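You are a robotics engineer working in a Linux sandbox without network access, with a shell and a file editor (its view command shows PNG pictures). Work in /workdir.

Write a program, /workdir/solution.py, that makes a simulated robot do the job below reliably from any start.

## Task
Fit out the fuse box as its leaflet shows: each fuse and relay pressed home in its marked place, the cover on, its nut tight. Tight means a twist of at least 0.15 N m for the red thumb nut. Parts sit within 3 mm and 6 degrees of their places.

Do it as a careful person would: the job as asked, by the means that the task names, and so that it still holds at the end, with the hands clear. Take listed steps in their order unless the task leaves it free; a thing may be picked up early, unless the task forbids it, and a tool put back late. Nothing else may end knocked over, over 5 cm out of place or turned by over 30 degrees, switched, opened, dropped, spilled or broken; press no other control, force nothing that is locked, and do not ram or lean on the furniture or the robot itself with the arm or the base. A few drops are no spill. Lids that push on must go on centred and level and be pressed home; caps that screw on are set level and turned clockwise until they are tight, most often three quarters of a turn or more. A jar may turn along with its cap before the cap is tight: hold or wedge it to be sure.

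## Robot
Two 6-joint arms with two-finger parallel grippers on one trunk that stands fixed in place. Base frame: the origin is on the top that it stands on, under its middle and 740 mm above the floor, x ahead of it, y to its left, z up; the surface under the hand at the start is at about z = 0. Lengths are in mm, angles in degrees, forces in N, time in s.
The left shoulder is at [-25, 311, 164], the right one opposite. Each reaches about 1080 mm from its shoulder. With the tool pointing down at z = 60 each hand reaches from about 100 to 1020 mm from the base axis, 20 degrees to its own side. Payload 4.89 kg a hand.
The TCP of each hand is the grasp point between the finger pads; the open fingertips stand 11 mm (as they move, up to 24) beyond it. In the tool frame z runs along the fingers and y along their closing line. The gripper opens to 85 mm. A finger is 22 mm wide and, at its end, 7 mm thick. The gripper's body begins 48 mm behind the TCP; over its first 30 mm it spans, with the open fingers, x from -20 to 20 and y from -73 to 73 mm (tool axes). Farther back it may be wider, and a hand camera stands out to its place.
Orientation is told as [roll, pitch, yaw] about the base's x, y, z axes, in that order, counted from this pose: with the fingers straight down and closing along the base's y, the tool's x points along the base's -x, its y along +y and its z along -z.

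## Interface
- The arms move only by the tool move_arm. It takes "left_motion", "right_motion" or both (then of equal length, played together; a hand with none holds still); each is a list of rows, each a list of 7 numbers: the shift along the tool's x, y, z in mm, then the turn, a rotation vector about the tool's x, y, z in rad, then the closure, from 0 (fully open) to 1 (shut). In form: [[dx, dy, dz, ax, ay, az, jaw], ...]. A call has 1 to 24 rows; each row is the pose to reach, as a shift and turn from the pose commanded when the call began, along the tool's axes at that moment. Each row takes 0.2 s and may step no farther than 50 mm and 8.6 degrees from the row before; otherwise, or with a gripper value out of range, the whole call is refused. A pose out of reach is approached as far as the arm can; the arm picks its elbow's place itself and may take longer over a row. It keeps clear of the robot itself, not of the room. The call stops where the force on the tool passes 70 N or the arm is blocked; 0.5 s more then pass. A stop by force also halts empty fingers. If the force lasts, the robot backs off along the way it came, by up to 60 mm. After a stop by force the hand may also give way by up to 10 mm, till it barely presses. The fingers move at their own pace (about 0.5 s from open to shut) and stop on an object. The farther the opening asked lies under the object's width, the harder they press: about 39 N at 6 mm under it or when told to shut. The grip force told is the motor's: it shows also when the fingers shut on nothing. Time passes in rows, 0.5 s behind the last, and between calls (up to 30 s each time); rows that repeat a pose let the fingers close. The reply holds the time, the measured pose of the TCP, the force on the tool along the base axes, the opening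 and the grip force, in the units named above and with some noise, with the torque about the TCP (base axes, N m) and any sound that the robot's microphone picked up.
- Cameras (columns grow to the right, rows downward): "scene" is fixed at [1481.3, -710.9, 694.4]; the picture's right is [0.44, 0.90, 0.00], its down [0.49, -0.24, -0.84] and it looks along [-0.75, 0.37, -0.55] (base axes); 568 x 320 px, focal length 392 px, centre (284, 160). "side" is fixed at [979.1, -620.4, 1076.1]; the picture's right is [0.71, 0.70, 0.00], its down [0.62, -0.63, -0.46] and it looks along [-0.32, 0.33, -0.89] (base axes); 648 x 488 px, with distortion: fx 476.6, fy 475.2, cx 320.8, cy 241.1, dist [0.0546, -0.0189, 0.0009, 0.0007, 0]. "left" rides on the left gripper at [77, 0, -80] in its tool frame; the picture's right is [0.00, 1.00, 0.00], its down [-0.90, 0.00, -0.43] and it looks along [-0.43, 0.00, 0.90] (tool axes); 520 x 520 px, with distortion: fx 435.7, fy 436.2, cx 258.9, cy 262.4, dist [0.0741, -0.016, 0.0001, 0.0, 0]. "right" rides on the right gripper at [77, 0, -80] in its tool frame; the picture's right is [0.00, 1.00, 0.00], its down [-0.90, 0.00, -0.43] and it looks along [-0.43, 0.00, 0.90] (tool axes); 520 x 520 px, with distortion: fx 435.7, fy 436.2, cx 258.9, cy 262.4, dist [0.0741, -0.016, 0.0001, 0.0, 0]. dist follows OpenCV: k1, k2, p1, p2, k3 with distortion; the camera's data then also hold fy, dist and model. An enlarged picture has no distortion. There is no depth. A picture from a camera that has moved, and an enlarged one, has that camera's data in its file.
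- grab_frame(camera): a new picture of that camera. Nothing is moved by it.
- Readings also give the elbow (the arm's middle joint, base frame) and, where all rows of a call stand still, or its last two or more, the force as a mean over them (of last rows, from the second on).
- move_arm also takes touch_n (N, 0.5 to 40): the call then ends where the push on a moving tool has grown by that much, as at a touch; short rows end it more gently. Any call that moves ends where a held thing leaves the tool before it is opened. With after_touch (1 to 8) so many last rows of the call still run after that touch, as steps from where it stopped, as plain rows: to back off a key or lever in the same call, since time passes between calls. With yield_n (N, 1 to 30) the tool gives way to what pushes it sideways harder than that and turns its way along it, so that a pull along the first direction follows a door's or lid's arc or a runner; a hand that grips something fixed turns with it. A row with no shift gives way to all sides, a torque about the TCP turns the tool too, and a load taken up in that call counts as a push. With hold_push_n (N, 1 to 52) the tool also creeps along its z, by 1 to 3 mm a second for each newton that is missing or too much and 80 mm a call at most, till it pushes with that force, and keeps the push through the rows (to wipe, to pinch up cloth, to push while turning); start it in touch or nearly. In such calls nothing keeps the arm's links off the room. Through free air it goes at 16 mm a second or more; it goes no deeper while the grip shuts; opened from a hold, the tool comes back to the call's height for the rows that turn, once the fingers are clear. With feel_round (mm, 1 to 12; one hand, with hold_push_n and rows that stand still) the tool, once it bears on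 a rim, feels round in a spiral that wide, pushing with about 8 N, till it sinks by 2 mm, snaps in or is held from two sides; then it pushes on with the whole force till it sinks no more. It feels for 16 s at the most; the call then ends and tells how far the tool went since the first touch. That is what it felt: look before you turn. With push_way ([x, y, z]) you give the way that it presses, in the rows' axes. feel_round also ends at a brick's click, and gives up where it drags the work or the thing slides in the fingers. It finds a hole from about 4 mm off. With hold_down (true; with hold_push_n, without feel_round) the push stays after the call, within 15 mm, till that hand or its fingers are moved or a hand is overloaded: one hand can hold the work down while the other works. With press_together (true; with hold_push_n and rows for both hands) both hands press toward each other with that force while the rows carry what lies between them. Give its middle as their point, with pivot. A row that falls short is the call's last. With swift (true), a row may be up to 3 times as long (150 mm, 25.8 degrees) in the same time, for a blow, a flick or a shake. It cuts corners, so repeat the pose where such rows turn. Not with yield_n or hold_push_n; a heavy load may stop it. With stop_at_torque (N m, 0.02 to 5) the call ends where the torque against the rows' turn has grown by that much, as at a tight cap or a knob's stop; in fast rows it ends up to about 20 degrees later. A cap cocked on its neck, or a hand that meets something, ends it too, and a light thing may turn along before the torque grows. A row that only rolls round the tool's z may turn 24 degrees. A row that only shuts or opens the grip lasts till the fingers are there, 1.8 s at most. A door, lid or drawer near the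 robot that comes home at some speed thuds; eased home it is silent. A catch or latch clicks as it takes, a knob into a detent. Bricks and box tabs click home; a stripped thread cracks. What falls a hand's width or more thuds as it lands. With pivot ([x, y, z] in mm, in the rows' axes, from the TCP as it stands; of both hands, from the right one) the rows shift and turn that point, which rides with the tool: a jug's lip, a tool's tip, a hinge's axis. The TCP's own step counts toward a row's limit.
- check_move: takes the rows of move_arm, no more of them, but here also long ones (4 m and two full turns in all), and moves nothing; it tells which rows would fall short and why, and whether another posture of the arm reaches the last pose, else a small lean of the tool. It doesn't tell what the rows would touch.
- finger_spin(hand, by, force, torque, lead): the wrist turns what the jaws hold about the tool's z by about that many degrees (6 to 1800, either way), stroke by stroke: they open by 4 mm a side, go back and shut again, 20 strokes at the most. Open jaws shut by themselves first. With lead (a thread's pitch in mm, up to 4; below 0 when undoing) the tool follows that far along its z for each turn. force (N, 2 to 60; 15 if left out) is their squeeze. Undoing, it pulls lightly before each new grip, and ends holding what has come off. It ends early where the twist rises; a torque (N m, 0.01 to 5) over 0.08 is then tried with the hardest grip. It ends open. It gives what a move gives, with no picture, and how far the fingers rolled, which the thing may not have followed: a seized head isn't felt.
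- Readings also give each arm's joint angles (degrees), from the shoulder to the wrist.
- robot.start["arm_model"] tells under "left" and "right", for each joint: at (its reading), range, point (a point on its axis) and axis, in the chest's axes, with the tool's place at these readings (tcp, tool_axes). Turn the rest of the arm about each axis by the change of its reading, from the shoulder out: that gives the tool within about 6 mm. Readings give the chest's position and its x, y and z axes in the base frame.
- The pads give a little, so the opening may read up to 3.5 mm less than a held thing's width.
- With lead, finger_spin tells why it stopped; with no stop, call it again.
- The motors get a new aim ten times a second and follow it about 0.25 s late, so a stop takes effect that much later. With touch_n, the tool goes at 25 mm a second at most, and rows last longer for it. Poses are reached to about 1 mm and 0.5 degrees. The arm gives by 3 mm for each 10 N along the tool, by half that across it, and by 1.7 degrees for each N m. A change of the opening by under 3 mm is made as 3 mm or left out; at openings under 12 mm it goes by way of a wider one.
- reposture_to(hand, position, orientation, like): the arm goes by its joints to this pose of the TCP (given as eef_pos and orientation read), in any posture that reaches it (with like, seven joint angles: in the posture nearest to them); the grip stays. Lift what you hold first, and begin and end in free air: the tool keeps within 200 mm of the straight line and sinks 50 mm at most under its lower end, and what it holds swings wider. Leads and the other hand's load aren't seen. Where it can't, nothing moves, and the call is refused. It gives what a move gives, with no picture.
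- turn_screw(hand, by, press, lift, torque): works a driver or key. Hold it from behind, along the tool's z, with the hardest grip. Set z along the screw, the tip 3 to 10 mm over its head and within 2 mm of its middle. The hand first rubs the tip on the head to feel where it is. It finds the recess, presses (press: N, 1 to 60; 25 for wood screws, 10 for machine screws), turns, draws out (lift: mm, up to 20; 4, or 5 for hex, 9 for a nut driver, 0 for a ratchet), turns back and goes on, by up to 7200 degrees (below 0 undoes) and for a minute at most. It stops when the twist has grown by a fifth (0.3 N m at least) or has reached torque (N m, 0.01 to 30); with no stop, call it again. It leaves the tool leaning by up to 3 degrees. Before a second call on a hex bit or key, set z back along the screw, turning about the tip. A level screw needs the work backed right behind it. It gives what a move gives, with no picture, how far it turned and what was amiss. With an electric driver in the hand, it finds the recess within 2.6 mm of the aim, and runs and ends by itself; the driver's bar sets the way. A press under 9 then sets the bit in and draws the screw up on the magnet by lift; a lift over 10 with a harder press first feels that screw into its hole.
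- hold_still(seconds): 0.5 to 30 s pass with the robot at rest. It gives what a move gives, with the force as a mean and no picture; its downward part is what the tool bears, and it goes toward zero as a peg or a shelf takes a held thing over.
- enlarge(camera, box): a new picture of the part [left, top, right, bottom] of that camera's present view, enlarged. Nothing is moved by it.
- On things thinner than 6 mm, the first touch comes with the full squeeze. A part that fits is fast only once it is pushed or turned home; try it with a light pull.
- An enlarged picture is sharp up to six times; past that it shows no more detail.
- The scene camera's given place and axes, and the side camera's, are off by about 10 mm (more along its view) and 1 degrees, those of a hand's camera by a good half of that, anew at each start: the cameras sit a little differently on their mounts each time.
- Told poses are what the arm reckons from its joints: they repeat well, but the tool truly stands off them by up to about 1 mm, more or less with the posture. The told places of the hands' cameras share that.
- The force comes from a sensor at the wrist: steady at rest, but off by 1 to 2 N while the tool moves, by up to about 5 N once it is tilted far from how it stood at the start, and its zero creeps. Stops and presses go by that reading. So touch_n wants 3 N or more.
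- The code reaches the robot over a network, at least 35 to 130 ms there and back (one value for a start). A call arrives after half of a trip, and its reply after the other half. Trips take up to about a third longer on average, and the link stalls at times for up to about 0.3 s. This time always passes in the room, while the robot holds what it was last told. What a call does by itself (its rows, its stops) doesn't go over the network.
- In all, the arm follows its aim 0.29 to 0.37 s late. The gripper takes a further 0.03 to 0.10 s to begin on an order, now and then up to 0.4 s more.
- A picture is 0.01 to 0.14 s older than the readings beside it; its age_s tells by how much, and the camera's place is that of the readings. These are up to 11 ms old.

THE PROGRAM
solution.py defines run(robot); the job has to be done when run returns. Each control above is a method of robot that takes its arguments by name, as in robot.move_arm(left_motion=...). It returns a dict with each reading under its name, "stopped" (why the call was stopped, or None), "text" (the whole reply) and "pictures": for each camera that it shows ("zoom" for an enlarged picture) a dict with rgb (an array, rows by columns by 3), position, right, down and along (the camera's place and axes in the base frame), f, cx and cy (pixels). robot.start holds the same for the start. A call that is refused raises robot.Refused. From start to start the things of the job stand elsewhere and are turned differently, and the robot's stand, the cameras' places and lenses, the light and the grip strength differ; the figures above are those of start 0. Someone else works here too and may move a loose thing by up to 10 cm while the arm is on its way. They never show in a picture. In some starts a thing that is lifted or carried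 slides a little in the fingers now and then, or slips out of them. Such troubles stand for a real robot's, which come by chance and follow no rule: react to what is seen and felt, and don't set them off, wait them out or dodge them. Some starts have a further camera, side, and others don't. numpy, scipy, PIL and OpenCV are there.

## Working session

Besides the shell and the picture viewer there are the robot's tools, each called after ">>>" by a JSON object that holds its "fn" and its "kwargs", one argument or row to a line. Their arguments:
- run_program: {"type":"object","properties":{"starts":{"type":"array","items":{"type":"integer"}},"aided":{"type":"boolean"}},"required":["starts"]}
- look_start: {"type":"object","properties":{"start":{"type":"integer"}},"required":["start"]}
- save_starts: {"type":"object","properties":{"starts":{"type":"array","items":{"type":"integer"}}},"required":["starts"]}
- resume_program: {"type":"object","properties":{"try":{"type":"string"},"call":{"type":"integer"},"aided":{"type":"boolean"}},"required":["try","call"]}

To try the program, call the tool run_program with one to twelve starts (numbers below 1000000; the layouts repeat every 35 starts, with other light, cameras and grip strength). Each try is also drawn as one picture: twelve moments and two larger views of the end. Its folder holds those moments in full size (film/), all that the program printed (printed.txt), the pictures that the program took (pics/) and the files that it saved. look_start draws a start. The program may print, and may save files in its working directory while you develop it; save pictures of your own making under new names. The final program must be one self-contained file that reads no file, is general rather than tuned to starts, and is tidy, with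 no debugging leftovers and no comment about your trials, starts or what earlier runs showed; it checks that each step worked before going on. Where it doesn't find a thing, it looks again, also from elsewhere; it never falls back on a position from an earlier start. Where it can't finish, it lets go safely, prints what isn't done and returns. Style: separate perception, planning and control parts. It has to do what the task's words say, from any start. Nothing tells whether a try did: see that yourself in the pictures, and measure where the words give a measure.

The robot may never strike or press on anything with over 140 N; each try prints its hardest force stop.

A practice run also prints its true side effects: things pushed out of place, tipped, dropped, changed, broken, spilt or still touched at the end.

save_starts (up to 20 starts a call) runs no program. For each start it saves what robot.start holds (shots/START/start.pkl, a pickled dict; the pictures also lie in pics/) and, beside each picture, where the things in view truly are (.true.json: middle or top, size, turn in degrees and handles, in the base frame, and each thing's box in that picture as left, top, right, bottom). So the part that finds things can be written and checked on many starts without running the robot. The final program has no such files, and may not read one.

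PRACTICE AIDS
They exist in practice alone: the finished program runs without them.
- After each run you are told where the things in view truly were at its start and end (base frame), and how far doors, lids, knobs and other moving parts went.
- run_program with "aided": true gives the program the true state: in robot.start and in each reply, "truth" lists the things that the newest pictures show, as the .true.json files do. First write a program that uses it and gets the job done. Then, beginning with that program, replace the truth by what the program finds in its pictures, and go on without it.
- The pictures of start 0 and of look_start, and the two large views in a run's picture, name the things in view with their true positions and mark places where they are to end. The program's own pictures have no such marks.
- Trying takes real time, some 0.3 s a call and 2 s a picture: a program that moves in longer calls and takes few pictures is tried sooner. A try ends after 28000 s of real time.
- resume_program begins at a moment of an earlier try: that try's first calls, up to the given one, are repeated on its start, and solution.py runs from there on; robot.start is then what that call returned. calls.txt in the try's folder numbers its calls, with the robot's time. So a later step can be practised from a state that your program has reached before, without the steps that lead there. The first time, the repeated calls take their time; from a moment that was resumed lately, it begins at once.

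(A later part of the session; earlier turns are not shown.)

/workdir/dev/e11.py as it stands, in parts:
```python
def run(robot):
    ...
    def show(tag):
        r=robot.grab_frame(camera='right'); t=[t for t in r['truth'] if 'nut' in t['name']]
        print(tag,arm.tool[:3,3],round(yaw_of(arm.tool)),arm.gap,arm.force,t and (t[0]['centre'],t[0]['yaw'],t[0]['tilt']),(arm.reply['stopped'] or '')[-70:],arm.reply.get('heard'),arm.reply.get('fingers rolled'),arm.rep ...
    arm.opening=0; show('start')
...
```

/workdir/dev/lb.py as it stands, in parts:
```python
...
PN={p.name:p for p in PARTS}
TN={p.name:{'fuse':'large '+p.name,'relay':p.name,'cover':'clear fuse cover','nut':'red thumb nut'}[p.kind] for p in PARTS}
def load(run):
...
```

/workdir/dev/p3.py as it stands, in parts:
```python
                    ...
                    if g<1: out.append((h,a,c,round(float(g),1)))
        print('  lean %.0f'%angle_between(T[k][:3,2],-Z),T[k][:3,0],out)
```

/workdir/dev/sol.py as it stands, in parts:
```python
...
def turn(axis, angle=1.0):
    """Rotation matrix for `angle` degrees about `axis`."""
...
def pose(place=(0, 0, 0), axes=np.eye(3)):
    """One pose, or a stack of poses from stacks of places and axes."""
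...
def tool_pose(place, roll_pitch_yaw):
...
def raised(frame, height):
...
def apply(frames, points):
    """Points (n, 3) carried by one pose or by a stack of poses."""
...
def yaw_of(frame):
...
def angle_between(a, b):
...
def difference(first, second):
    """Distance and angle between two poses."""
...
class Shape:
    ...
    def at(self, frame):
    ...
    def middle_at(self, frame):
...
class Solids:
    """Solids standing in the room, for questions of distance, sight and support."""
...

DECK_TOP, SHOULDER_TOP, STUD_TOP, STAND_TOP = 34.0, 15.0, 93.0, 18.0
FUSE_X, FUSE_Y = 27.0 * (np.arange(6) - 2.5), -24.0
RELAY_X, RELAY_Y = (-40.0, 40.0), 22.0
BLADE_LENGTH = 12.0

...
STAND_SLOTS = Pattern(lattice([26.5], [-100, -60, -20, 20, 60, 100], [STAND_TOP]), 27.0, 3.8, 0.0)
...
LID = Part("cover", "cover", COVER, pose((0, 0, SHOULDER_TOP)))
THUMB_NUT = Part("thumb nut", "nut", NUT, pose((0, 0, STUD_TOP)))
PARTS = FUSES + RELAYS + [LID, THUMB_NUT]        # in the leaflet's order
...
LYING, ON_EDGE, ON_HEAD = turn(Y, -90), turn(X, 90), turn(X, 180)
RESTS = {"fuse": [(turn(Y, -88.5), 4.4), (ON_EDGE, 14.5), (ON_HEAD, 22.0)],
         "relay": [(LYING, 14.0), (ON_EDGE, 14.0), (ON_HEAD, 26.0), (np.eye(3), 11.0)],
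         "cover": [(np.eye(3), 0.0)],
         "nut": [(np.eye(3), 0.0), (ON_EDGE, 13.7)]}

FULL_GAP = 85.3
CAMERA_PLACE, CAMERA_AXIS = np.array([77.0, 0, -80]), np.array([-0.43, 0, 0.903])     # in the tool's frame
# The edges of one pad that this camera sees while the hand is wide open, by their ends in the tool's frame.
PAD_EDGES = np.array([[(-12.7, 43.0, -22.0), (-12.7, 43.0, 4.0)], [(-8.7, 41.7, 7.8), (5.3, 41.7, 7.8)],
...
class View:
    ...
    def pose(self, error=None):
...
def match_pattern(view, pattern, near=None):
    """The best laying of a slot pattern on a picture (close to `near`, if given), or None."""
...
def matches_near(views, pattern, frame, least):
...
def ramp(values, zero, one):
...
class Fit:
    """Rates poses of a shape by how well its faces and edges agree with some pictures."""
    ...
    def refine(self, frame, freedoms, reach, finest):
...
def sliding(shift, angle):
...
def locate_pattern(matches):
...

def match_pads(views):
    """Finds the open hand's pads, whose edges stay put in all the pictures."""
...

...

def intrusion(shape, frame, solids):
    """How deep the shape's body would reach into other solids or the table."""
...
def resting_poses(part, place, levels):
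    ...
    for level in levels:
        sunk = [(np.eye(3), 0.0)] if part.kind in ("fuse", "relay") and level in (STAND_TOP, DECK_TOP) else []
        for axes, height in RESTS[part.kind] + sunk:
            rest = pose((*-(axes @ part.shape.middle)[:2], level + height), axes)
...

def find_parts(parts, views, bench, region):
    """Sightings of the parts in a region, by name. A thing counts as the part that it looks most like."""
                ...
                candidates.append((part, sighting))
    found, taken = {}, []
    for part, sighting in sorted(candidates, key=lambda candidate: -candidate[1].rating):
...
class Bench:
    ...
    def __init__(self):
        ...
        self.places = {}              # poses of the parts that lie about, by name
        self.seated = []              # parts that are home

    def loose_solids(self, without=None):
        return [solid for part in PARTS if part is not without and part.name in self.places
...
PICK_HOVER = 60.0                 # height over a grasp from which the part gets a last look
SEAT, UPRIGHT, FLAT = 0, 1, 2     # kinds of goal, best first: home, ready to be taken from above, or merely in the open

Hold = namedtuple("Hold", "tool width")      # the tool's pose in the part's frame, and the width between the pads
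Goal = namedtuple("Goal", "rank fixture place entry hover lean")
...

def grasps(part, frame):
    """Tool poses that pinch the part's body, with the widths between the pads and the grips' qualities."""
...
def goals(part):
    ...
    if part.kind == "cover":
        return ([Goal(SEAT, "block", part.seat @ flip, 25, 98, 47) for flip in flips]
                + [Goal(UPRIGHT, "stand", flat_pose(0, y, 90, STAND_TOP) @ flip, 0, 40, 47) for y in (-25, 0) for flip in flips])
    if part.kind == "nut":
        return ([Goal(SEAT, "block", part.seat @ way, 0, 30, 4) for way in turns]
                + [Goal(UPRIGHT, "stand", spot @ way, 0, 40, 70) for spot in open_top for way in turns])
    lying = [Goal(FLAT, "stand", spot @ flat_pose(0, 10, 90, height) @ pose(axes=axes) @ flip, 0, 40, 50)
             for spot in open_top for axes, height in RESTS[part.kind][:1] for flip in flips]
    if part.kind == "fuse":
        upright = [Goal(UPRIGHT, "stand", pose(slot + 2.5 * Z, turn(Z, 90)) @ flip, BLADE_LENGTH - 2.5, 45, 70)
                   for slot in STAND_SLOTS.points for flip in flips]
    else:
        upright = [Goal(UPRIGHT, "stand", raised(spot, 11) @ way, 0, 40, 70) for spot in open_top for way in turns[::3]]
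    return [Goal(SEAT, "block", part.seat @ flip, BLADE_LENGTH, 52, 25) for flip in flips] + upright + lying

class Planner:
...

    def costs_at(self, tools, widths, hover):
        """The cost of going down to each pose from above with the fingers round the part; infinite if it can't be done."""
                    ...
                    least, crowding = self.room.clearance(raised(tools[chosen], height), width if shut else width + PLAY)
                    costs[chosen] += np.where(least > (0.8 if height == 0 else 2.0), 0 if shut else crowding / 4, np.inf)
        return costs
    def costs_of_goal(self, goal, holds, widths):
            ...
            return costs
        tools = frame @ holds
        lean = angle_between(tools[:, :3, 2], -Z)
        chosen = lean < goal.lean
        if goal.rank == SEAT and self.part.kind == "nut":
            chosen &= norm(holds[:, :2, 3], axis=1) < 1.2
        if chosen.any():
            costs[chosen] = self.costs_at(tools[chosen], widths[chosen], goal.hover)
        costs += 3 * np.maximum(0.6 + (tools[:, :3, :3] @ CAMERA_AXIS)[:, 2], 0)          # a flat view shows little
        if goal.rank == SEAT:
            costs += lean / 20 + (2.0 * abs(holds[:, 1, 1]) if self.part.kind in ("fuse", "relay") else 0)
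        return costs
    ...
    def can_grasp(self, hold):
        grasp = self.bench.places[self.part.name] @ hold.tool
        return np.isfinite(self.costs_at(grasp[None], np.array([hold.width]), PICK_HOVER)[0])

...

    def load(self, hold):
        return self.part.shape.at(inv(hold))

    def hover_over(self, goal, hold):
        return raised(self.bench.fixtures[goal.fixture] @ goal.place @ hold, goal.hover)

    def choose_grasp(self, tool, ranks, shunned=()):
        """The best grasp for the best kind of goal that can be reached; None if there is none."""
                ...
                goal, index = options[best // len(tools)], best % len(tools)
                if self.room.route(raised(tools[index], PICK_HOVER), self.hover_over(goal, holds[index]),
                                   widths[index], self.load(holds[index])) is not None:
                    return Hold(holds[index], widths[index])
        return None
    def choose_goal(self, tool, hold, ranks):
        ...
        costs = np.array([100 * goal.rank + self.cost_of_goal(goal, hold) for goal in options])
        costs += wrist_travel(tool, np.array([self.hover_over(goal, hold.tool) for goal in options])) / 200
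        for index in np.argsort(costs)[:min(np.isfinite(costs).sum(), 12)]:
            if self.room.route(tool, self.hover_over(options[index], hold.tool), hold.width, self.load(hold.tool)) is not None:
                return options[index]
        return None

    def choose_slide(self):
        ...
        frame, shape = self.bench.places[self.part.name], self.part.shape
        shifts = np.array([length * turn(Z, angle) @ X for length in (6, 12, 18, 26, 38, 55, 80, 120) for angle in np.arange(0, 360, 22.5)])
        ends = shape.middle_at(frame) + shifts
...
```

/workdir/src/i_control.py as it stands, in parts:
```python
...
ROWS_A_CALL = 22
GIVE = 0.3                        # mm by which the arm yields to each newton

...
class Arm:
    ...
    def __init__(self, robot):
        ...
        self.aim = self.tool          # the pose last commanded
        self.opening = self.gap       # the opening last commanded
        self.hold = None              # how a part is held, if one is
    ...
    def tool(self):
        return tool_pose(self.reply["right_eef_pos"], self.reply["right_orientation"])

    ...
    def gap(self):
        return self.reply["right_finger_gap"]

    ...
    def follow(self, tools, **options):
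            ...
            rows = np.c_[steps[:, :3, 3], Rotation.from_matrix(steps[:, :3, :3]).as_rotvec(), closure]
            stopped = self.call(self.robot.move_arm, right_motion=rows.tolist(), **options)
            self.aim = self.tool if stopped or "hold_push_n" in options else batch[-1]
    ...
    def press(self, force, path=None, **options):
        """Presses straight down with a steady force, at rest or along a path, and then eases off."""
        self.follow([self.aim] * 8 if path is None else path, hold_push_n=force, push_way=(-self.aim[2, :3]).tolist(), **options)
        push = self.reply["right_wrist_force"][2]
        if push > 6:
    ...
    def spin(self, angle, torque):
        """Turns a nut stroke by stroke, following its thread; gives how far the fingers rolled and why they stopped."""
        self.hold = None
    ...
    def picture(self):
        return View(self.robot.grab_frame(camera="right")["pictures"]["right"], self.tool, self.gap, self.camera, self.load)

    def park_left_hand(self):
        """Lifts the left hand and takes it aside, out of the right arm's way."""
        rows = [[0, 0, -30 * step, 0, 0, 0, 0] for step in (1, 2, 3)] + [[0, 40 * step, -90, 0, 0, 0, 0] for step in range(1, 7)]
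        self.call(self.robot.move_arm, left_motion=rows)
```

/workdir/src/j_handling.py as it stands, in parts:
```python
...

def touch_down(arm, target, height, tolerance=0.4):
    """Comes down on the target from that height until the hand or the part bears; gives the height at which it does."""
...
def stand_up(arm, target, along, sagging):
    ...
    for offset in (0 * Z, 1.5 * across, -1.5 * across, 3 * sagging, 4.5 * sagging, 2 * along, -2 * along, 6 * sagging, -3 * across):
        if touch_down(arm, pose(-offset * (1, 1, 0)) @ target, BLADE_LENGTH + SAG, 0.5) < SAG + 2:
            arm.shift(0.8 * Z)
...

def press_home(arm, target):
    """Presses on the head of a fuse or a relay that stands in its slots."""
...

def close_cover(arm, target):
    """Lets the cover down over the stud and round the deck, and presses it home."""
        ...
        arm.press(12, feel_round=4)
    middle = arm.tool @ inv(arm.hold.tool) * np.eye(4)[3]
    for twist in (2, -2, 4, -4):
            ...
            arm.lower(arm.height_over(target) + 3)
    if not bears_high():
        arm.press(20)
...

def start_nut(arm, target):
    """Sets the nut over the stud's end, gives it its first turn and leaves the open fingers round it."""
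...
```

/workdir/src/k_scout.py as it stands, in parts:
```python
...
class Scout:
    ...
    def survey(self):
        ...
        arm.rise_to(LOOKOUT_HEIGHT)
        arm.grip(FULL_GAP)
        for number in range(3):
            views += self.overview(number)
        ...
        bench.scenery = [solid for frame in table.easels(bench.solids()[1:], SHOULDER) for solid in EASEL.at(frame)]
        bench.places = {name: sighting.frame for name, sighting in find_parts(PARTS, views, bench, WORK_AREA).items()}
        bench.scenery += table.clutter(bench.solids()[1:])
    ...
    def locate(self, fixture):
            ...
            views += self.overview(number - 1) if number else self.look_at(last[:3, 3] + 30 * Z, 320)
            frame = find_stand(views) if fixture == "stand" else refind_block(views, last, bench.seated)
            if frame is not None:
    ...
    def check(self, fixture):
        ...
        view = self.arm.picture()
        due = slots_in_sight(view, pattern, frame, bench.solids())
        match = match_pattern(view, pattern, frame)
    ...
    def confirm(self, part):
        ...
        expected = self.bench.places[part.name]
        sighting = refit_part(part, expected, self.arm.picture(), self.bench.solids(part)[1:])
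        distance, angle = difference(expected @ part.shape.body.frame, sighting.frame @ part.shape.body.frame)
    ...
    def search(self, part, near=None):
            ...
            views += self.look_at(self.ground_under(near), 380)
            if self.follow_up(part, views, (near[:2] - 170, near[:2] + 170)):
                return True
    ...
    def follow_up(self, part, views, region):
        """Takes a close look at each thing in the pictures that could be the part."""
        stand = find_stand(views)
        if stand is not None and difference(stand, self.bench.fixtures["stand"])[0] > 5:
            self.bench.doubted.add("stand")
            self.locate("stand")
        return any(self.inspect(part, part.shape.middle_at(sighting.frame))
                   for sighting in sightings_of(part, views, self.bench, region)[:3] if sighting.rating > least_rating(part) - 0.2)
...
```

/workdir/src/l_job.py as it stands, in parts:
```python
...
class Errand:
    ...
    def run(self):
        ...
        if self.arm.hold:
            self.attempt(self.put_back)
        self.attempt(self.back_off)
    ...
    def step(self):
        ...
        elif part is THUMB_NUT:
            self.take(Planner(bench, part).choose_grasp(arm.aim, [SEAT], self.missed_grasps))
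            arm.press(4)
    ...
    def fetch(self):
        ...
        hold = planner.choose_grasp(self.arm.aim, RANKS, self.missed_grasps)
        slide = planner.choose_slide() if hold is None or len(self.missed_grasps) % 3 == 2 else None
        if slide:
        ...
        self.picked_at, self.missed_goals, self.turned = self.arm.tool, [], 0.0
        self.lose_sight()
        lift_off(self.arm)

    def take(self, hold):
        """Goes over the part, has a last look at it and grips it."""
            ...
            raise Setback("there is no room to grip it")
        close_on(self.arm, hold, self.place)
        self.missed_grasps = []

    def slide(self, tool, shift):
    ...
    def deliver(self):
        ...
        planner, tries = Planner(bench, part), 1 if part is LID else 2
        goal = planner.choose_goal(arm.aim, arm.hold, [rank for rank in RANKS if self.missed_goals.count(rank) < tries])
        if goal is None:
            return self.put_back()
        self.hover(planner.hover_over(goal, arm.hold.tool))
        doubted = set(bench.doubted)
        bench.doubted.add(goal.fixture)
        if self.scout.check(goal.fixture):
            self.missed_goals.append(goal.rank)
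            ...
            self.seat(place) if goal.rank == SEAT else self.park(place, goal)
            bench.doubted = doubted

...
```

```bash
cd /workdir && python3 - <<'P'
def sub(f,*pairs):
    s=open(f).read()
    for a,b in zip(pairs[::2],pairs[1::2]):
        assert s.count(a)==1,(f,a,s.count(a)); s=s.replace(a,b)
    open(f,'w').write(s)
open('dev/ed.py','w').write('''def sub(f,*pairs):
    f='/workdir/'+f; s=open(f).read()
    for a,b in zip(pairs[::2],pairs[1::2]):
        assert s.count(a)==1,(f,a,s.count(a)); s=s.replace(a,b)
    open(f,'w').write(s)
def cut(f,start,end,new):
    f='/workdir/'+f; s=open(f).read(); a=s.index(start); b=s.index(end,a) if end else len(s)
    open(f,'w').write(s[:a]+new+s[b:])
''')
exec(open('dev/ed.py').read())
sub('src/b_shapes.py','DECK_TOP, SHOULDER_TOP, STUD_TOP, STAND_TOP = 34.0, 15.0, 93.0, 18.0','SHOULDER_TOP, DECK_TOP, COVER_TOP, KNOB_TOP, STUD_TOP = 15.0, 34.0, 70.0, 81.0, 93.0     # levels of the fuse box\nSTAND_TOP = 18.0',
 'BLADE_LENGTH = 12.0','BLADE_LENGTH, THREAD_PITCH = 12.0, 1.0','pose((0, 0, STUD_TOP)))','pose((0, 0, KNOB_TOP)))')
sub('src/f_bench.py','''        self.seated = []              # parts that are home
''','''        self.seated = []              # parts that are home
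        self.doubted = set()          # fixtures that may not be where they are believed to be
''')
sub('src/e_finding.py','def intrusion(','''def refind_stand(views, frame):
    """The stand's pose; its last one holds unless another one explains more slots. None if it isn't seen."""
    trials = [matches_near(views, STAND_SLOTS, trial, 3) for trial in (frame, find_stand(views)) if trial is not None]
    best = max(trials, key=lambda matches: sum(len(match.points) for match in matches))
    return locate_pattern(best) if best else None


def intrusion(''',
'def match_pads(','''def drift(match, frame):
    """How far the matched slots are from where a pose of their pattern would put them."""
    return norm(apply(locate_pattern([match]), match.points) - apply(frame, match.points), axis=1).mean()


def match_pads(''',
'''        sunk = [(np.eye(3), 0.0)] if part.kind in ("fuse", "relay") and level in (STAND_TOP, DECK_TOP) else []
        for axes, height in RESTS[part.kind] + sunk:''','''        for axes, height in RESTS[part.kind] + [(np.eye(3), height) for height in FITTED.get((part.kind, level), ())]:''')
sub('src/b_shapes.py','''         "nut": [(np.eye(3), 0.0), (ON_EDGE, 13.7)]}
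''','''         "nut": [(np.eye(3), 0.0), (ON_EDGE, 13.7)]}
# The heights at which a part can also stand upright on certain levels: in slots, or on the stud.
FITTED = {("fuse", STAND_TOP): [0], ("fuse", DECK_TOP): [0, 9], ("relay", DECK_TOP): [0],
          ("nut", SHOULDER_TOP + 67): [5]}
''')
cut('src/e_finding.py','def find_parts(','    found, taken = {}, []','''def sightings_of(part, views, bench, region):
    """Poses in a region that could be the part's, the likeliest first."""
    others = bench.solids()[1:]
    places = likely_spots(part, views, Solids(others), region, 5)
    sightings = [fit_part(part, views, place, others) for place in places[depth_within(bench.outline, places) > -12]]
    return sorted(filter(None, sightings), key=lambda sighting: -sighting.rating)


def find_parts(parts, views, bench, region):
    """Sightings of the parts in a region, by name. A thing counts as the part that it looks most like."""
    candidates = [(part, sighting) for part in parts for sighting in sightings_of(part, views, bench, region)
                  if sighting.rating > least_rating(part)]
''')
open('src/e_finding.py','a').write('''

def is_home(part, seat, views, others):
    """Whether the pictures show the part in its seat."""
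    fit = Fit(part.shape, views, others)
    return fit.refine(seat, sliding(0.5, 1), 1.2, 0.8).rating > least_rating(part) - 0.25
''')
cut('src/h_grasps.py','Hold = namedtuple','def grasps(','''SLOT_DROP = 2.5                   # a fuse may be let go this far over its rest in the stand

# A part's place in a fixture's frame, the height to come from, the tool's greatest lean, and whether it is one of the stand's slots.
Goal = namedtuple("Goal", "rank fixture place hover lean in_slot", defaults=[False])


class Hold(namedtuple("Hold", "part tool width")):
    """A way to hold a part: the tool's pose in the part's frame, and the width between the pads."""

    def load(self):
        return self.part.shape.at(inv(self.tool))


''')
sub('src/h_grasps.py','in the open\n\nSLOT_DROP','in the open\nSLOT_DROP',
 'part.seat @ flip, 25, 98, 47)','part.seat @ flip, 98, 47)','STAND_TOP) @ flip, 0, 40, 47)','STAND_TOP) @ flip, 40, 47)',
 'part.seat @ way, 0, 30, 4)','part.seat @ way, 45, 4)','spot @ way, 0, 40, 70)','spot @ way, 40, 70)','@ flip, 0, 40, 50)','@ flip, 40, 50)',
 'pose(slot + 2.5 * Z, turn(Z, 90)) @ flip, BLADE_LENGTH - 2.5, 45, 70)','pose(slot, turn(Z, 90)) @ flip, 48, 70, True)',
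 'raised(spot, 11) @ way, 0, 40, 70)','raised(spot, 11) @ way, 40, 70)','part.seat @ flip, BLADE_LENGTH, 52, 25)','part.seat @ flip, 52, 25)',
 'def costs_at(self, tools, widths, hover):','def costs_at(self, tools, widths, hover, slack=0.0):',
 'least > (0.8 if height == 0 else 2.0), 0','least + slack > (0.8 if height == 0 else 2.0), 0',
 '        tools = frame @ holds\n','        tools = raised(frame, SLOT_DROP * goal.in_slot) @ holds\n',
 '''            chosen &= norm(holds[:, :2, 3], axis=1) < 1.2
''','''            chosen &= (norm(holds[:, :2, 3], axis=1) < 1.5) & (abs(Posture(tools).angles[:, 3] - 45) < 55)     # room to spin
''',
 '''# a flat view shows little
''','''# a flat view shows little
        costs += ramp(depth_within(self.bench.outline, frame[None, :3, 3])[0], 160, 60)     # what slips near the edge may be lost
''',
 'np.array([hold.width]), PICK_HOVER)[0])','np.array([hold.width]), PICK_HOVER, 1.8)[0])',
 '''    def load(self, hold):
        return self.part.shape.at(inv(hold))

    def hover_over(self, goal, hold):
        return raised(self.bench.fixtures[goal.fixture] @ goal.place @ hold, goal.hover)''','''    def hover_over(self, goal, hold):
        return raised(self.bench.fixtures[goal.fixture] @ goal.place @ hold.tool, goal.hover)''',
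 '''                if self.room.route(raised(tools[index], PICK_HOVER), self.hover_over(goal, holds[index]),
                                   widths[index], self.load(holds[index])) is not None:
                    return Hold(holds[index], widths[index])''','''                hold = Hold(self.part, holds[index], widths[index])
                if self.can_carry(raised(tools[index], PICK_HOVER), hold, goal):
                    return hold''',
 '''    def choose_grasp(''','''    def can_carry(self, tool, hold, goal):
        return self.room.route(tool, self.hover_over(goal, hold), hold.width, hold.load()) is not None

    def choose_grasp(''',
 '''        costs += wrist_travel(tool, np.array([self.hover_over(goal, hold.tool) for goal in options])) / 200
        for index in np.argsort(costs)[:min(np.isfinite(costs).sum(), 12)]:
            if self.room.route(tool, self.hover_over(options[index], hold.tool), hold.width, self.load(hold.tool)) is not None:
                return options[index]
        return None''','''        costs += [wrist_travel(tool, self.hover_over(goal, hold)[None])[0] / 200 for goal in options]
        likely = [options[index] for index in np.argsort(costs)[:min(np.isfinite(costs).sum(), 12)]]
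        return next((goal for goal in likely if self.can_carry(tool, hold, goal)), None)''',
 '''        shifts = np.array([length * turn(Z, angle) @ X for length in (6,''','''        if self.part.kind == "fuse" and frame[2, 2] > 0.7:
            return None
        shifts = np.array([length * turn(Z, angle) @ X for length in (6,''')
cut('src/j_handling.py','    middle = arm.tool @','    if not bears_high():','')
sub('src/j_handling.py','0.5) < SAG + 2:','0.5) < SAG + 1.5:')
sub('src/i_control.py','self.opening = self.gap       # the opening last commanded','self.opening = FULL_GAP       # the opening last commanded')
cut('src/i_control.py','    def park_left_hand',None,'''    def park_left_hand(self):
        """Lifts the left hand and takes it aside, out of the right arm's way."""
        start = tool_pose(self.reply["left_eef_pos"], self.reply["left_orientation"])
        corners = np.array([start[:3, 3], (*start[:2, 3], LEFT_PARKING[2]), LEFT_PARKING])
        places = np.concatenate([np.linspace(a, b, int(norm(b - a) / 40) + 2)[1:] for a, b in zip(corners, corners[1:])])
        self.call(self.robot.move_arm, left_motion=np.c_[apply(inv(start), places), np.zeros((len(places), 4))].tolist())
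''')
sub('src/i_control.py','GIVE = 0.3 ','LEFT_PARKING = (390, 240, 440)\nGIVE = 0.3 ')
sub('src/k_scout.py','        arm.grip(FULL_GAP)\n','','frame = find_stand(views) if','frame = refind_stand(views, last) if',
'''        stand = find_stand(views)
        if stand is not None and difference(stand, self.bench.fixtures["stand"])[0] > 5:
            self.bench.doubted.add("stand")
            self.locate("stand")
''','''        stand = refind_stand(views, self.bench.fixtures["stand"])
        if stand is not None and difference(stand, self.bench.fixtures["stand"])[0] > 4:
            self.bench.fixtures["stand"] = stand
''')
sub('src/l_job.py','planner.hover_over(goal, arm.hold.tool)','planner.hover_over(goal, arm.hold)','        doubted = set(bench.doubted)\n        bench.doubted.add(goal.fixture)\n','        bench.doubted.add(goal.fixture)           # until the part is down\n',
 'bench.doubted = doubted','bench.doubted.discard(goal.fixture)',
 '''        self.lose_sight()
        lift_off(self.arm)
''','''        self.lose_sight()
        lift_off(self.arm)
        self.missed_grasps = []
''','''        close_on(self.arm, hold, self.place)
        self.missed_grasps = []
''','''        close_on(self.arm, hold, self.place)
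''')
P
cat > dev/wrap.py <<'E'


# ---------------- dev wrapper: logs calls, pictures and truth
import pickle, time, traceback, sys
np.set_printoptions(suppress=True,precision=1,linewidth=250)
LOG=[]; TR={}; OUT=open('trace.txt','w'); JOB=[None]; CUR=[None]; SUM=[]
TN={p.name:{'fuse':'large '+p.name,'relay':p.name,'cover':'clear fuse cover','nut':'red thumb nut'}[p.kind] for p in PARTS}
def say(*a): print(*a,file=OUT,flush=True)
def terr(part,F):
    t=TR.get(TN[part.name])
    if not t: return ''
    c=apply(F,np.array([[0,0,{'fuse':5,'relay':7.5,'nut':7.5,'cover':33.5}[part.kind]]]))[0]
    yaw=np.degrees(np.arctan2(-F[1,2],-F[0,2])) if t['tilt']>30 else yaw_of(F); m=360 if t['tilt']>30 else 180
    return f"err {c-t['centre']} yaw {(yaw-t['yaw']+m/2)%m-m/2:.1f} tilt {angle_between(F[:3,2],Z):.1f}/{t['tilt']}"
class Spy:
    def __init__(s,r): s.r=r; s.start=r.start; s.Refused=r.Refused; s.n=0; s.inhand=None; s.note(r.start)
    def note(s,rep):
        hold=JOB[0] and JOB[0].arm.hold
        if not hold: s.inhand=None
        for t in rep.get('truth') or []:
            o=TR.get(t['name'])
            if hold and t['name']==TN[hold.part.name]:
                if 'right_eef_pos' not in rep: TR[t['name']]=t; continue
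                c=apply(inv(tool_pose(rep['right_eef_pos'],rep['right_orientation'])),np.array([t['centre']],float))[0]
                if s.inhand is not None and norm(c-s.inhand)>2.8: say('      SLID #%d'%s.n,s.inhand,'->',c,'at',rep['right_eef_pos'],'t',rep['t'])
                if s.inhand is None or norm(c-s.inhand)>2.8: s.inhand=c
            elif o and 'vent' not in t['name'] and (norm(np.subtract(o['centre'],t['centre']))>2.5 or abs((o['yaw']-t['yaw']+180)%360-180)>(2 if t['name']!=TN.get(CUR[0]) else 10) and 'relay' not in t['name'] and 'nut' not in t['name']): say('      TRUTH #%d'%s.n,t['name'],o['centre'],o['yaw'],'->',t['centre'],t['yaw'],t['tilt'],'tcp',rep.get('right_eef_pos'),'t',rep.get('t'))
            TR[t['name']]=t
    def __getattr__(s,k):
        def f(**kw):
            rep=getattr(s.r,k)(**kw); s.n+=1; s.note(rep)
            if k in ('grab_frame','enlarge'):
                a=JOB[0].arm; LOG.append(dict(n=s.n,pic=list(rep['pictures'].values())[0],tool=a.tool,gap=a.gap,load=[tuple(o) for o in a.load],truth=rep.get('truth'))); say('    #%d picture %d'%(s.n,len(LOG)-1))
            elif set(kw)-{'right_motion','touch_n'} or rep['stopped'] or rep.get('heard'):
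                say('    #%d'%s.n,k[:6],{a:b for a,b in kw.items() if a not in('right_motion','left_motion','push_way','hand')},rep['right_eef_pos'],rep['right_orientation'],'F',rep['right_wrist_force'],'gap',rep['right_finger_gap'],(rep['stopped'] or '').split('hand): ')[-1][:(9 if 'changed by' in (rep['stopped'] or '') else 40)],*[b for a,b in rep.items() if a in('heard','the right tool went since the first touch','fingers rolled','stops so far')])
            return rep
        return f
def hook(owner,name,after=None,before=None):
    g=owner[name] if isinstance(owner,dict) else getattr(owner,name)
    def f(*a,**k):
        if before: before(*a,**k)
        t=time.process_time(); r=g(*a,**k)
        if after: after(r,time.process_time()-t,*a,**k)
        return r
    if isinstance(owner,dict): owner[name]=f
    else: setattr(owner,name,f)
G=globals(); PN={p.name:p for p in PARTS}
def state():
    j=JOB[0]; b=j.bench; h=j.arm.hold; return dict(fixtures=dict(b.fixtures),scenery=[tuple(o) for o in b.scenery],outline=b.outline,places=dict(b.places),seated=[p.name for p in b.seated],error=j.arm.camera.error.copy(),white=j.arm.camera.white.copy(),hold=h and (h.part.name,h.tool,h.width),aim=j.arm.aim,n=j.arm.robot.n)
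EV=[]
def ev(kind,**k): EV.append(dict(kind=kind,pic=len(LOG)-1,state=state(),truth=dict(TR),**k))
hook(G,'find_parts',lambda r,t,parts,views,bench,region:(ev('find',parts=[p.name for p in parts],nviews=len(views),region=region,result={n:tuple(s) for n,s in r.items()}),[say('  found',n,'%.2f'%s.rating,PN[n].shape.middle_at(s.frame),terr(PN[n],s.frame)) for n,s in r.items()],say('  find e%d %.0fs missing'%(len(EV)-1,t),[p.name for p in parts if p.name not in r])))
hook(G,'refit_part',lambda r,t,part,frame,view,others:(ev('refit',part=part.name,frame=frame,result=r.frame,rating=r.rating),say('  refit e%d %.2f moved %.1f/%.1f'%(len(EV)-1,r.rating,*difference(frame@part.shape.body.frame,r.frame@part.shape.body.frame)),terr(part,r.frame))))
def fx(name):
    F=JOB[0].bench.fixtures[name]; T=TR.get('fuse '+name); return '%s %s %.2f %s'%(name,F[:2,3],yaw_of(F),T and (T['centre'][:2],T['yaw']))
hook(G,'slots_in_sight',lambda r,t,view,pattern,frame,solids:(lambda m:say('  slots due',r,'seen',m and (len(m.points),round(float(drift(m,frame)),1))))(match_pattern(view,pattern,frame)))
hook(Scout,'check',lambda r,t,s,n:(ev('check',fixture=n),say('  check e%d'%(len(EV)-1),r,fx(n)),r or SUM.append('check-'+n)))
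hook(Scout,'locate',lambda r,t,s,n:(ev('locate',fixture=n,nviews=len(r)),say('  locate e%d %.0fs'%(len(EV)-1,t),len(r),fx(n))))
hook(G,'is_home',lambda r,t,part,seat,views,others:(say('  home',part.name,r,'%.2f'%Fit(part.shape,views,others).refine(seat,sliding(.5,1),1.2,.8).rating),r or SUM.append('review-'+part.name)))
hook(Scout,'follow_up',None,lambda s,part,views,region:(ev('follow',part=part.name,nviews=len(views),region=region),say('  follow_up e%d'%(len(EV)-1),len(views))))
hook(Scout,'survey',lambda r,t,s:(ev('survey'),say('survey %.0fs cam'%t,s.arm.camera.error,fx('block'),fx('stand'),'scenery',[(o.frame[:2,3].round(),round(float(yaw_of(o.frame))),o.half[:2].round()) for o in s.bench.scenery if o.frame[2,3] in(.5,30)],[(k,v['centre'][:2],v['yaw']) for k,v in TR.items() if 'leaflet' in k])))
hook(Errand,'run',lambda r,t,e:say('  => %s %.0fs'%(e.part in e.bench.seated,t),TR.get(TN[e.part.name],{}).get('centre')),lambda e:(CUR.__setitem__(0,e.part.name),say('==',e.part.name)))
hook(Planner,'choose_grasp',lambda r,t,s,*a:(ev('grasp',part=s.part.name),say(' grasp e%d'%(len(EV)-1),r and ('lean %.0f'%angle_between((s.bench.places[s.part.name]@r.tool)[:3,2],-Z),r.tool[:3,3],round(float(r.width),1)),'%.1fs'%t)))
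hook(Planner,'choose_slide',lambda r,t,s:(say(' slide',r and r[1],'%.1fs'%t),SUM.append('slide')))
hook(Planner,'choose_goal',lambda r,t,s,*a:(ev('goal',part=s.part.name),say(' goal e%d'%(len(EV)-1),r and (r.rank,r.place[:3,3]),'%.1fs'%t)))
hook(G,'touch_down',lambda r,t,arm,target,*a:say('  touch at %+.1f'%r,(arm.tool-target)[:2,3]))
hook(G,'plug_in',lambda r,t,arm,target:(say('  plugged',r,(arm.tool-target)[:3,3]),r or SUM.append('nosnap')))
for _n in ('close_cover','press_home','start_nut'): hook(G,_n,lambda r,t,arm,target,_n=_n:say('  '+_n,(arm.tool-target)[:3,3]))
hook(Errand,'put_back',None,lambda e:(say('  PUT BACK'),SUM.append('putback')))
def _init(s,msg): Exception.__init__(s,msg); say('  !! SETBACK',msg); SUM.append((CUR[0] or '')[:3]+':'+msg.replace('it ','')[:18])
Setback.__init__=_init
def run(robot):
    spy=Spy(robot); JOB[0]=Job(spy)
    try: JOB[0].run()
    except Exception: say(traceback.format_exc()); print(traceback.format_exc()[-600:])
    say('calls',spy.n,'pictures',len(LOG),'cpu %.0f'%time.process_time()); say('SUM',SUM); print(' | '.join(SUM)[:300])
    pickle.dump(dict(log=LOG,events=EV),open('log.pkl','wb'))
E
sed -i 's/def view_of(log,i,cam): .*/def view_of(log,i,cam): return View(log[i]["pic"],log[i]["tool"],log[i]["gap"],cam,[Solid(*o) for o in log[i].get("load",[])])/' dev/lb.py
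./dev.sh; python3 -m pyflakes dev/sol.py 2>&1 | head
```

```text
built
python3.13: No module named pyflakes
```

>>> {"fn": "run_program", "kwargs": {
  "starts": [0,1,2],
  "aided": true
}}

```text
start 0: the program ran to its end; ended at 895 s after 444 calls; force stops 0; side effects: none; picture: runs/020_start0/film.png
truly, at the start (base frame, mm): fuse block middle [856.0, -236.0, 47.0], turned 4.0 degrees; clear fuse cover middle [1066.0, -268.0, 34.0], turned 83.0 degrees; large yellow fuse middle [503.0, -317.0, 4.0], turned -162.0 degrees; large green fuse middle [686.0, -455.0, 4.0], turned -6.0 degrees; large orange fuse middle [807.0, -448.0, 4.0], turned 119.0 degrees; large red fuse middle [562.0, -429.0, 4.0], turned 11.0 degrees; large blue fuse middle [486.0, -423.0, 4.0], turned 154.0 degrees; large white fuse middle [874.0, -419.0, 4.0], turned 102.0 degrees; black relay middle [564.0, -216.0, 14.0], turned -90.0 degrees; grey relay middle [736.0, -441.0, 14.0], turned 80.0 degrees; red thumb nut middle [1000.0, -430.0, 8.0], turned 145.0 degrees; model water can middle [325.0, -403.0, 25.0], turned -90.0 degrees; mushroom vent middle [325.0, -351.0, 20.0], turned -90.0 degrees; model chimney middle [325.0, -299.0, 30.0], turned -90.0 degrees; bow board middle [255.0, -403.0, 32.0], turned -90.0 degrees; model boat leaflet middle [519.0, 30.0, 133.0], turned -90.0 degrees
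truly, at the end (base frame, mm): fuse block middle [856.0, -236.0, 47.0], turned 4.0 degrees; clear fuse cover middle [1066.0, -268.0, 34.0], turned 83.0 degrees; large yellow fuse middle [790.0, -264.0, 39.0], turned -176.0 degrees; large green fuse middle [817.0, -263.0, 39.0], turned 4.0 degrees; large orange fuse middle [844.0, -261.0, 39.0], turned 4.0 degrees; large red fuse middle [871.0, -260.0, 39.0], turned 4.0 degrees; large blue fuse middle [898.0, -257.0, 39.0], turned -176.0 degrees; large white fuse middle [925.0, -256.0, 39.0], turned 4.0 degrees; black relay middle [815.0, -216.0, 42.0], turned 4.0 degrees; grey relay middle [894.0, -211.0, 42.0], turned 4.0 degrees; red thumb nut middle [1000.0, -430.0, 8.0], turned 145.0 degrees; fuse box leaflet middle [911.0, -38.0, 133.0], turned 1.0 degrees; fuse stand middle [648.0, -315.0, 9.0], turned 0.0 degrees; model boat leaflet middle [519.0, 30.0, 133.0], turned -90.0 degrees; diesel filter leaflet middle [890.0, 181.0, 133.0], turned 180.0 degrees; red cabin middle [340.0, 330.0, 21.0], turned -90.0 degrees
e 700, in <genexpr>
    trials = [frame] + [match.frame for match in (match_pattern(view, pattern) for view in views) if match]
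                                                  ~~~~~~~~~~~~~^^^^^^^^^^^^^^^
  File "solution.py", line 389, in match_pattern
    pixels, places, directions = slot_marks(view, pattern)
                                 ~~~~~~~~~~^^^^^^^^^^^^^^^
  File "solution.py", line 366, in slot_marks
    places = view.on_level(pixels, pattern.points[0, 2])[:, :2]
                                   ~~~~~~~~~~~~~~^^^^^^
IndexError: index 0 is out of bounds for axis 0 with size 0

slide | bla:isn't where was | slide | bla:there is no room t | slide | bla:there is no room t | slide | bla:there is no room t | slide | bla:there is no room t | slide

start 1: the program ran to its end; ended at 1015 s after 495 calls; force stops 0; side effects: none; picture: runs/020_start1/film.png
truly, at the start (base frame, mm): fuse block middle [857.0, -221.0, 47.0], turned 1.0 degrees; clear fuse cover middle [941.0, -386.0, 34.0], turned -168.0 degrees; large yellow fuse middle [538.0, -219.0, 4.0], turned -95.0 degrees; large green fuse middle [635.0, -491.0, 4.0], turned -58.0 degrees; large orange fuse middle [776.0, -439.0, 4.0], turned 25.0 degrees; large red fuse middle [552.0, -365.0, 4.0], turned -101.0 degrees; large blue fuse middle [786.0, -385.0, 4.0], turned -65.0 degrees; large white fuse middle [502.0, -292.0, 4.0], turned 96.0 degrees; black relay middle [620.0, -270.0, 26.0], turned 0.0 degrees; grey relay middle [541.0, -439.0, 14.0], turned -90.0 degrees; red thumb nut middle [1081.0, -410.0, 8.0], turned -142.0 degrees; model boat leaflet middle [519.0, 30.0, 133.0], turned -90.0 degrees; cabin roof middle [372.0, 30.0, 21.0], turned -90.0 degrees; roof rest middle [372.0, 30.0, 6.0], turned -90.0 degrees; model hull middle [255.0, 30.0, 26.0], turned -90.0 degrees; fuse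 stand middle [648.0, -315.0, 9.0], turned 0.0 degrees
truly, at the end (base frame, mm): fuse block middle [857.0, -221.0, 47.0], turned 1.0 degrees; clear fuse cover middle [941.0, -387.0, 34.0], turned -168.0 degrees; large yellow fuse middle [790.0, -246.0, 39.0], turned 1.0 degrees; large green fuse middle [817.0, -246.0, 39.0], turned 1.0 degrees; large orange fuse middle [844.0, -245.0, 39.0], turned 1.0 degrees; large red fuse middle [871.0, -245.0, 39.0], turned 1.0 degrees; large blue fuse middle [898.0, -244.0, 39.0], turned 1.0 degrees; large white fuse middle [925.0, -243.0, 39.0], turned 1.0 degrees; black relay middle [817.0, -199.0, 42.0], turned 1.0 degrees; grey relay middle [896.0, -198.0, 42.0], turned 1.0 degrees; red thumb nut middle [1081.0, -410.0, 8.0], turned -142.0 degrees; fuse box leaflet middle [870.0, -31.0, 133.0], turned 0.0 degrees; fuse stand middle [648.0, -315.0, 9.0], turned 0.0 degrees; model boat leaflet middle [519.0, 30.0, 133.0], turned -90.0 degrees; diesel filter leaflet middle [890.0, 181.0, 133.0], turned 180.0 degrees
e 700, in <genexpr>
    trials = [frame] + [match.frame for match in (match_pattern(view, pattern) for view in views) if match]
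                                                  ~~~~~~~~~~~~~^^^^^^^^^^^^^^^
  File "solution.py", line 389, in match_pattern
    pixels, places, directions = slot_marks(view, pattern)
                                 ~~~~~~~~~~^^^^^^^^^^^^^^^
  File "solution.py", line 366, in slot_marks
    places = view.on_level(pixels, pattern.points[0, 2])[:, :2]
                                   ~~~~~~~~~~~~~~^^^^^^
IndexError: index 0 is out of bounds for axis 0 with size 0

yel:slipped out of the | whi:slipped out of the | bla:there is nothing u | bla:slipped out of the | bla:slipped out of the | bla:isn't where was | bla:its blades didn't

start 2: the program did not end by itself; ended at 23 s after 20 calls; force stops 0; side effects: none; picture: runs/020_start2/film.png
truly, at the start (base frame, mm): fuse block middle [856.0, -226.0, 47.0], turned -4.0 degrees; clear fuse cover middle [1077.0, -277.0, 34.0], turned 86.0 degrees; large yellow fuse middle [743.0, -350.0, 4.0], turned -159.0 degrees; large green fuse middle [546.0, -361.0, 4.0], turned 39.0 degrees; large orange fuse middle [811.0, -334.0, 4.0], turned 99.0 degrees; large red fuse middle [567.0, -423.0, 4.0], turned -83.0 degrees; large blue fuse middle [735.0, -445.0, 4.0], turned 72.0 degrees; large white fuse middle [505.0, -284.0, 4.0], turned 88.0 degrees; black relay middle [799.0, -406.0, 14.0], turned -177.0 degrees; grey relay middle [883.0, -382.0, 14.0], turned 68.0 degrees; red thumb nut middle [871.0, -454.0, 8.0], turned 152.0 degrees; model boat leaflet middle [519.0, 30.0, 133.0], turned -90.0 degrees; model water can middle [325.0, -403.0, 25.0], turned -90.0 degrees; mushroom vent middle [325.0, -351.0, 20.0], turned -90.0 degrees; model chimney middle [325.0, -299.0, 30.0], turned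 -90.0 degrees; cabin roof middle [372.0, 30.0, 21.0], turned -90.0 degrees
truly, at the end (base frame, mm): fuse block middle [856.0, -226.0, 47.0], turned -4.0 degrees; clear fuse cover middle [1077.0, -277.0, 34.0], turned 86.0 degrees; large yellow fuse middle [743.0, -350.0, 4.0], turned -159.0 degrees; large green fuse middle [546.0, -361.0, 4.0], turned 39.0 degrees; large orange fuse middle [811.0, -334.0, 4.0], turned 99.0 degrees; large red fuse middle [567.0, -423.0, 4.0], turned -83.0 degrees; large blue fuse middle [735.0, -445.0, 4.0], turned 72.0 degrees; large white fuse middle [505.0, -284.0, 4.0], turned 88.0 degrees; black relay middle [799.0, -406.0, 14.0], turned -177.0 degrees; grey relay middle [883.0, -382.0, 14.0], turned 68.0 degrees; red thumb nut middle [871.0, -454.0, 8.0], turned 152.0 degrees; fuse box leaflet middle [870.0, -31.0, 133.0], turned 0.0 degrees; fuse stand middle [648.0, -315.0, 9.0], turned 0.0 degrees; model boat leaflet middle [519.0, 30.0, 133.0], turned -90.0 degrees; red cabin middle [340.0, 330.0, 21.0], turned -90.0 degrees
```

```bash
cd /workdir && cat runs/020_start2/printed.txt | tail; cat runs/020_start2/trace.txt | cut -c1-200| tail -20; echo; awk '/== black relay/,/== grey/' runs/020_start0/trace.txt | grep -v picture | cut -c1-190
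```

```text
    #1 move_a {} [462.9, -410.7, 323.7] [-0.1, 0.0, 0.0] F [-0.2, 0.5, -0.5] gap 85.3 
    #4 picture 0
    #6 picture 1
    #8 picture 2
    #10 picture 3
    #12 picture 4
    #14 picture 5
    #16 picture 6
    #18 picture 7
    #20 picture 8

== black relay
  follow_up e53 9
  found black relay 0.64 [290.6  50.8  24. ] err [-273.4  266.8    4.5] yaw -90.0 tilt 0.0/90
  find e54 1s missing []
 grasp e55 ('lean 0', array([ 0. ,  0. , 31.8]), 27.8) 0.6s
  refit e56 0.13 moved 3.6/4.3 err [-276.2  264.5    4.5] yaw -90.0 tilt 0.0/90
  !! SETBACK it isn't where it was
  find e57 0s missing ['black relay']
  follow_up e58 2
  found black relay 0.55 [453.7  28.9  27.7] err [-109.4  250.4   13.3] yaw 170.6 tilt 85.3/90
  find e59 1s missing []
 grasp e60 None 0.1s
 slide None 0.0s
  !! SETBACK there is no room to grip it
  found black relay 0.63 [452.2  22.1  26.4] err [-111.3  243.3   10.6] yaw 174.9 tilt 71.2/90
  find e61 1s missing []
 grasp e62 None 0.1s
 slide None 0.0s
  !! SETBACK there is no room to grip it
  found black relay 0.57 [453.7  32.7  20. ] err [-109.5  254.2    6. ] yaw 171.4 tilt 90.0/90
  find e63 1s missing []
 grasp e64 None 0.1s
 slide None 0.0s
  !! SETBACK there is no room to grip it
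  found black relay 0.61 [450.9   7.5  23. ] err [-112.6  229.     9. ] yaw 175.5 tilt 90.0/90
  find e65 1s missing []
 grasp e66 None 0.1s
 slide None 0.1s
  !! SETBACK there is no room to grip it
  find e67 1s missing ['black relay']
  follow_up e68 2
  follow_up e69 11
  found black relay 1.38 [ 564.2 -211.1   11.6] err [ 0.3 -0.6 -2.4] yaw 1.0 tilt 90.3/90
  find e70 1s missing []
 grasp e71 None 0.1s
 slide [-5.5 -2.3  0. ] 0.3s
  refit e72 1.12 moved 1.2/0.8 err [ 1.5 -1.  -2.4] yaw 1.9 tilt 90.3/90
    #338 move_a {'touch_n': 4.0} [559.9, -210.9, 53.0] [15.2, 15.2, 0.0] F [0.9, 0.0, 2.7] gap 0.0 the force
  touch at +1.2 [-1.1 -0.1]
      TRUTH #339 black relay [564.0, -216.0, 14.0] -2.0 -> [559.0, -218.0, 14.0] -170.0 90 tcp [555.0, -212.7, 52.9] t 679.3
    #339 move_a {'hold_push_n': 5} [555.0, -212.7, 52.9] [15.2, 15.0, 0.0] F [2.1, 0.6, 3.7] gap 0.0 
  found black relay 1.33 [ 559.6 -214.    14. ] err [ 0.6 -1.5  0. ] yaw 0.3 tilt 90.0/90
  find e73 1s missing []
 grasp e74 ('lean 23', array([17.9,  0. ,  8.8]), 27.8) 0.3s
  refit e75 1.19 moved 1.5/0.0 err [-0.6 -2.2  0. ] yaw 0.3 tilt 90.0/90
 goal e76 (2, array([-25.,  10.,  32.])) 0.1s
  slots due 2 seen (4, 1.6)
  check e77 True stand [ 648.3 -316.4] 0.10 ([648.0, -315.0], 0.0)
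    #358 move_a {'touch_n': 4.0} [623.0, -314.7, 49.1] [-0.1, -22.6, -89.7] F [0.4, -0.8, 1.2] gap 28.1 the force
  touch at +0.3 [-0.3  0.5]
 grasp e78 ('lean 30', array([17.8,  0. , 18.4]), 27.8) 0.7s
  refit e79 1.12 moved 4.0/0.2 err [-0.5 -1.9  0. ] yaw -87.1 tilt 90.0/90
 goal e80 (1, array([-25.,   0.,  29.])) 0.1s
  slots due 0 seen None
  check e81 True stand [ 648.3 -316.4] 0.10 ([648.0, -315.0], 0.0)
    #376 move_a {'touch_n': 4.0} [641.3, -317.2, 49.2] [0.2, 60.2, 0.4] F [0.3, 0.4, 2.1] gap 28.1 the force
  touch at +1.2 [ 0.1 -0.8]
 grasp e82 ('lean 0', array([ 0. ,  0. , 31.8]), 27.8) 0.6s
  refit e83 0.67 moved 1.9/0.3 err [ 1.2 -1.1 -0.5] yaw -0.2 tilt 0.0/0
 goal e84 (0, array([-40.,  22.,  34.])) 0.2s
  slots due 7 seen (8, 2.0)
  check e85 True block [ 857.  -236.5] 3.80 ([856.0, -236.0], 4.0)
    #399 move_a {'touch_n': 4.0} [814.6, -216.9, 77.6] [-0.4, -0.1, -86.3] F [-2.1, -0.2, 0.9] gap 28.1 the force
  touch at +11.1 [-1.  -0.3]
    #400 move_a {'hold_push_n': 26, 'feel_round': 4} [813.7, -217.1, 68.3] [0.8, 0.2, -86.2] F [1.2, -1.2, 1.8] gap 28.1 it sank and bears again, or is held from [-0.9, -0.5, -8.1] snap
  plugged True [-1.9 -0.5  1.8]
  => True 23s [815.0, -216.0, 42.0]
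== grey relay
```

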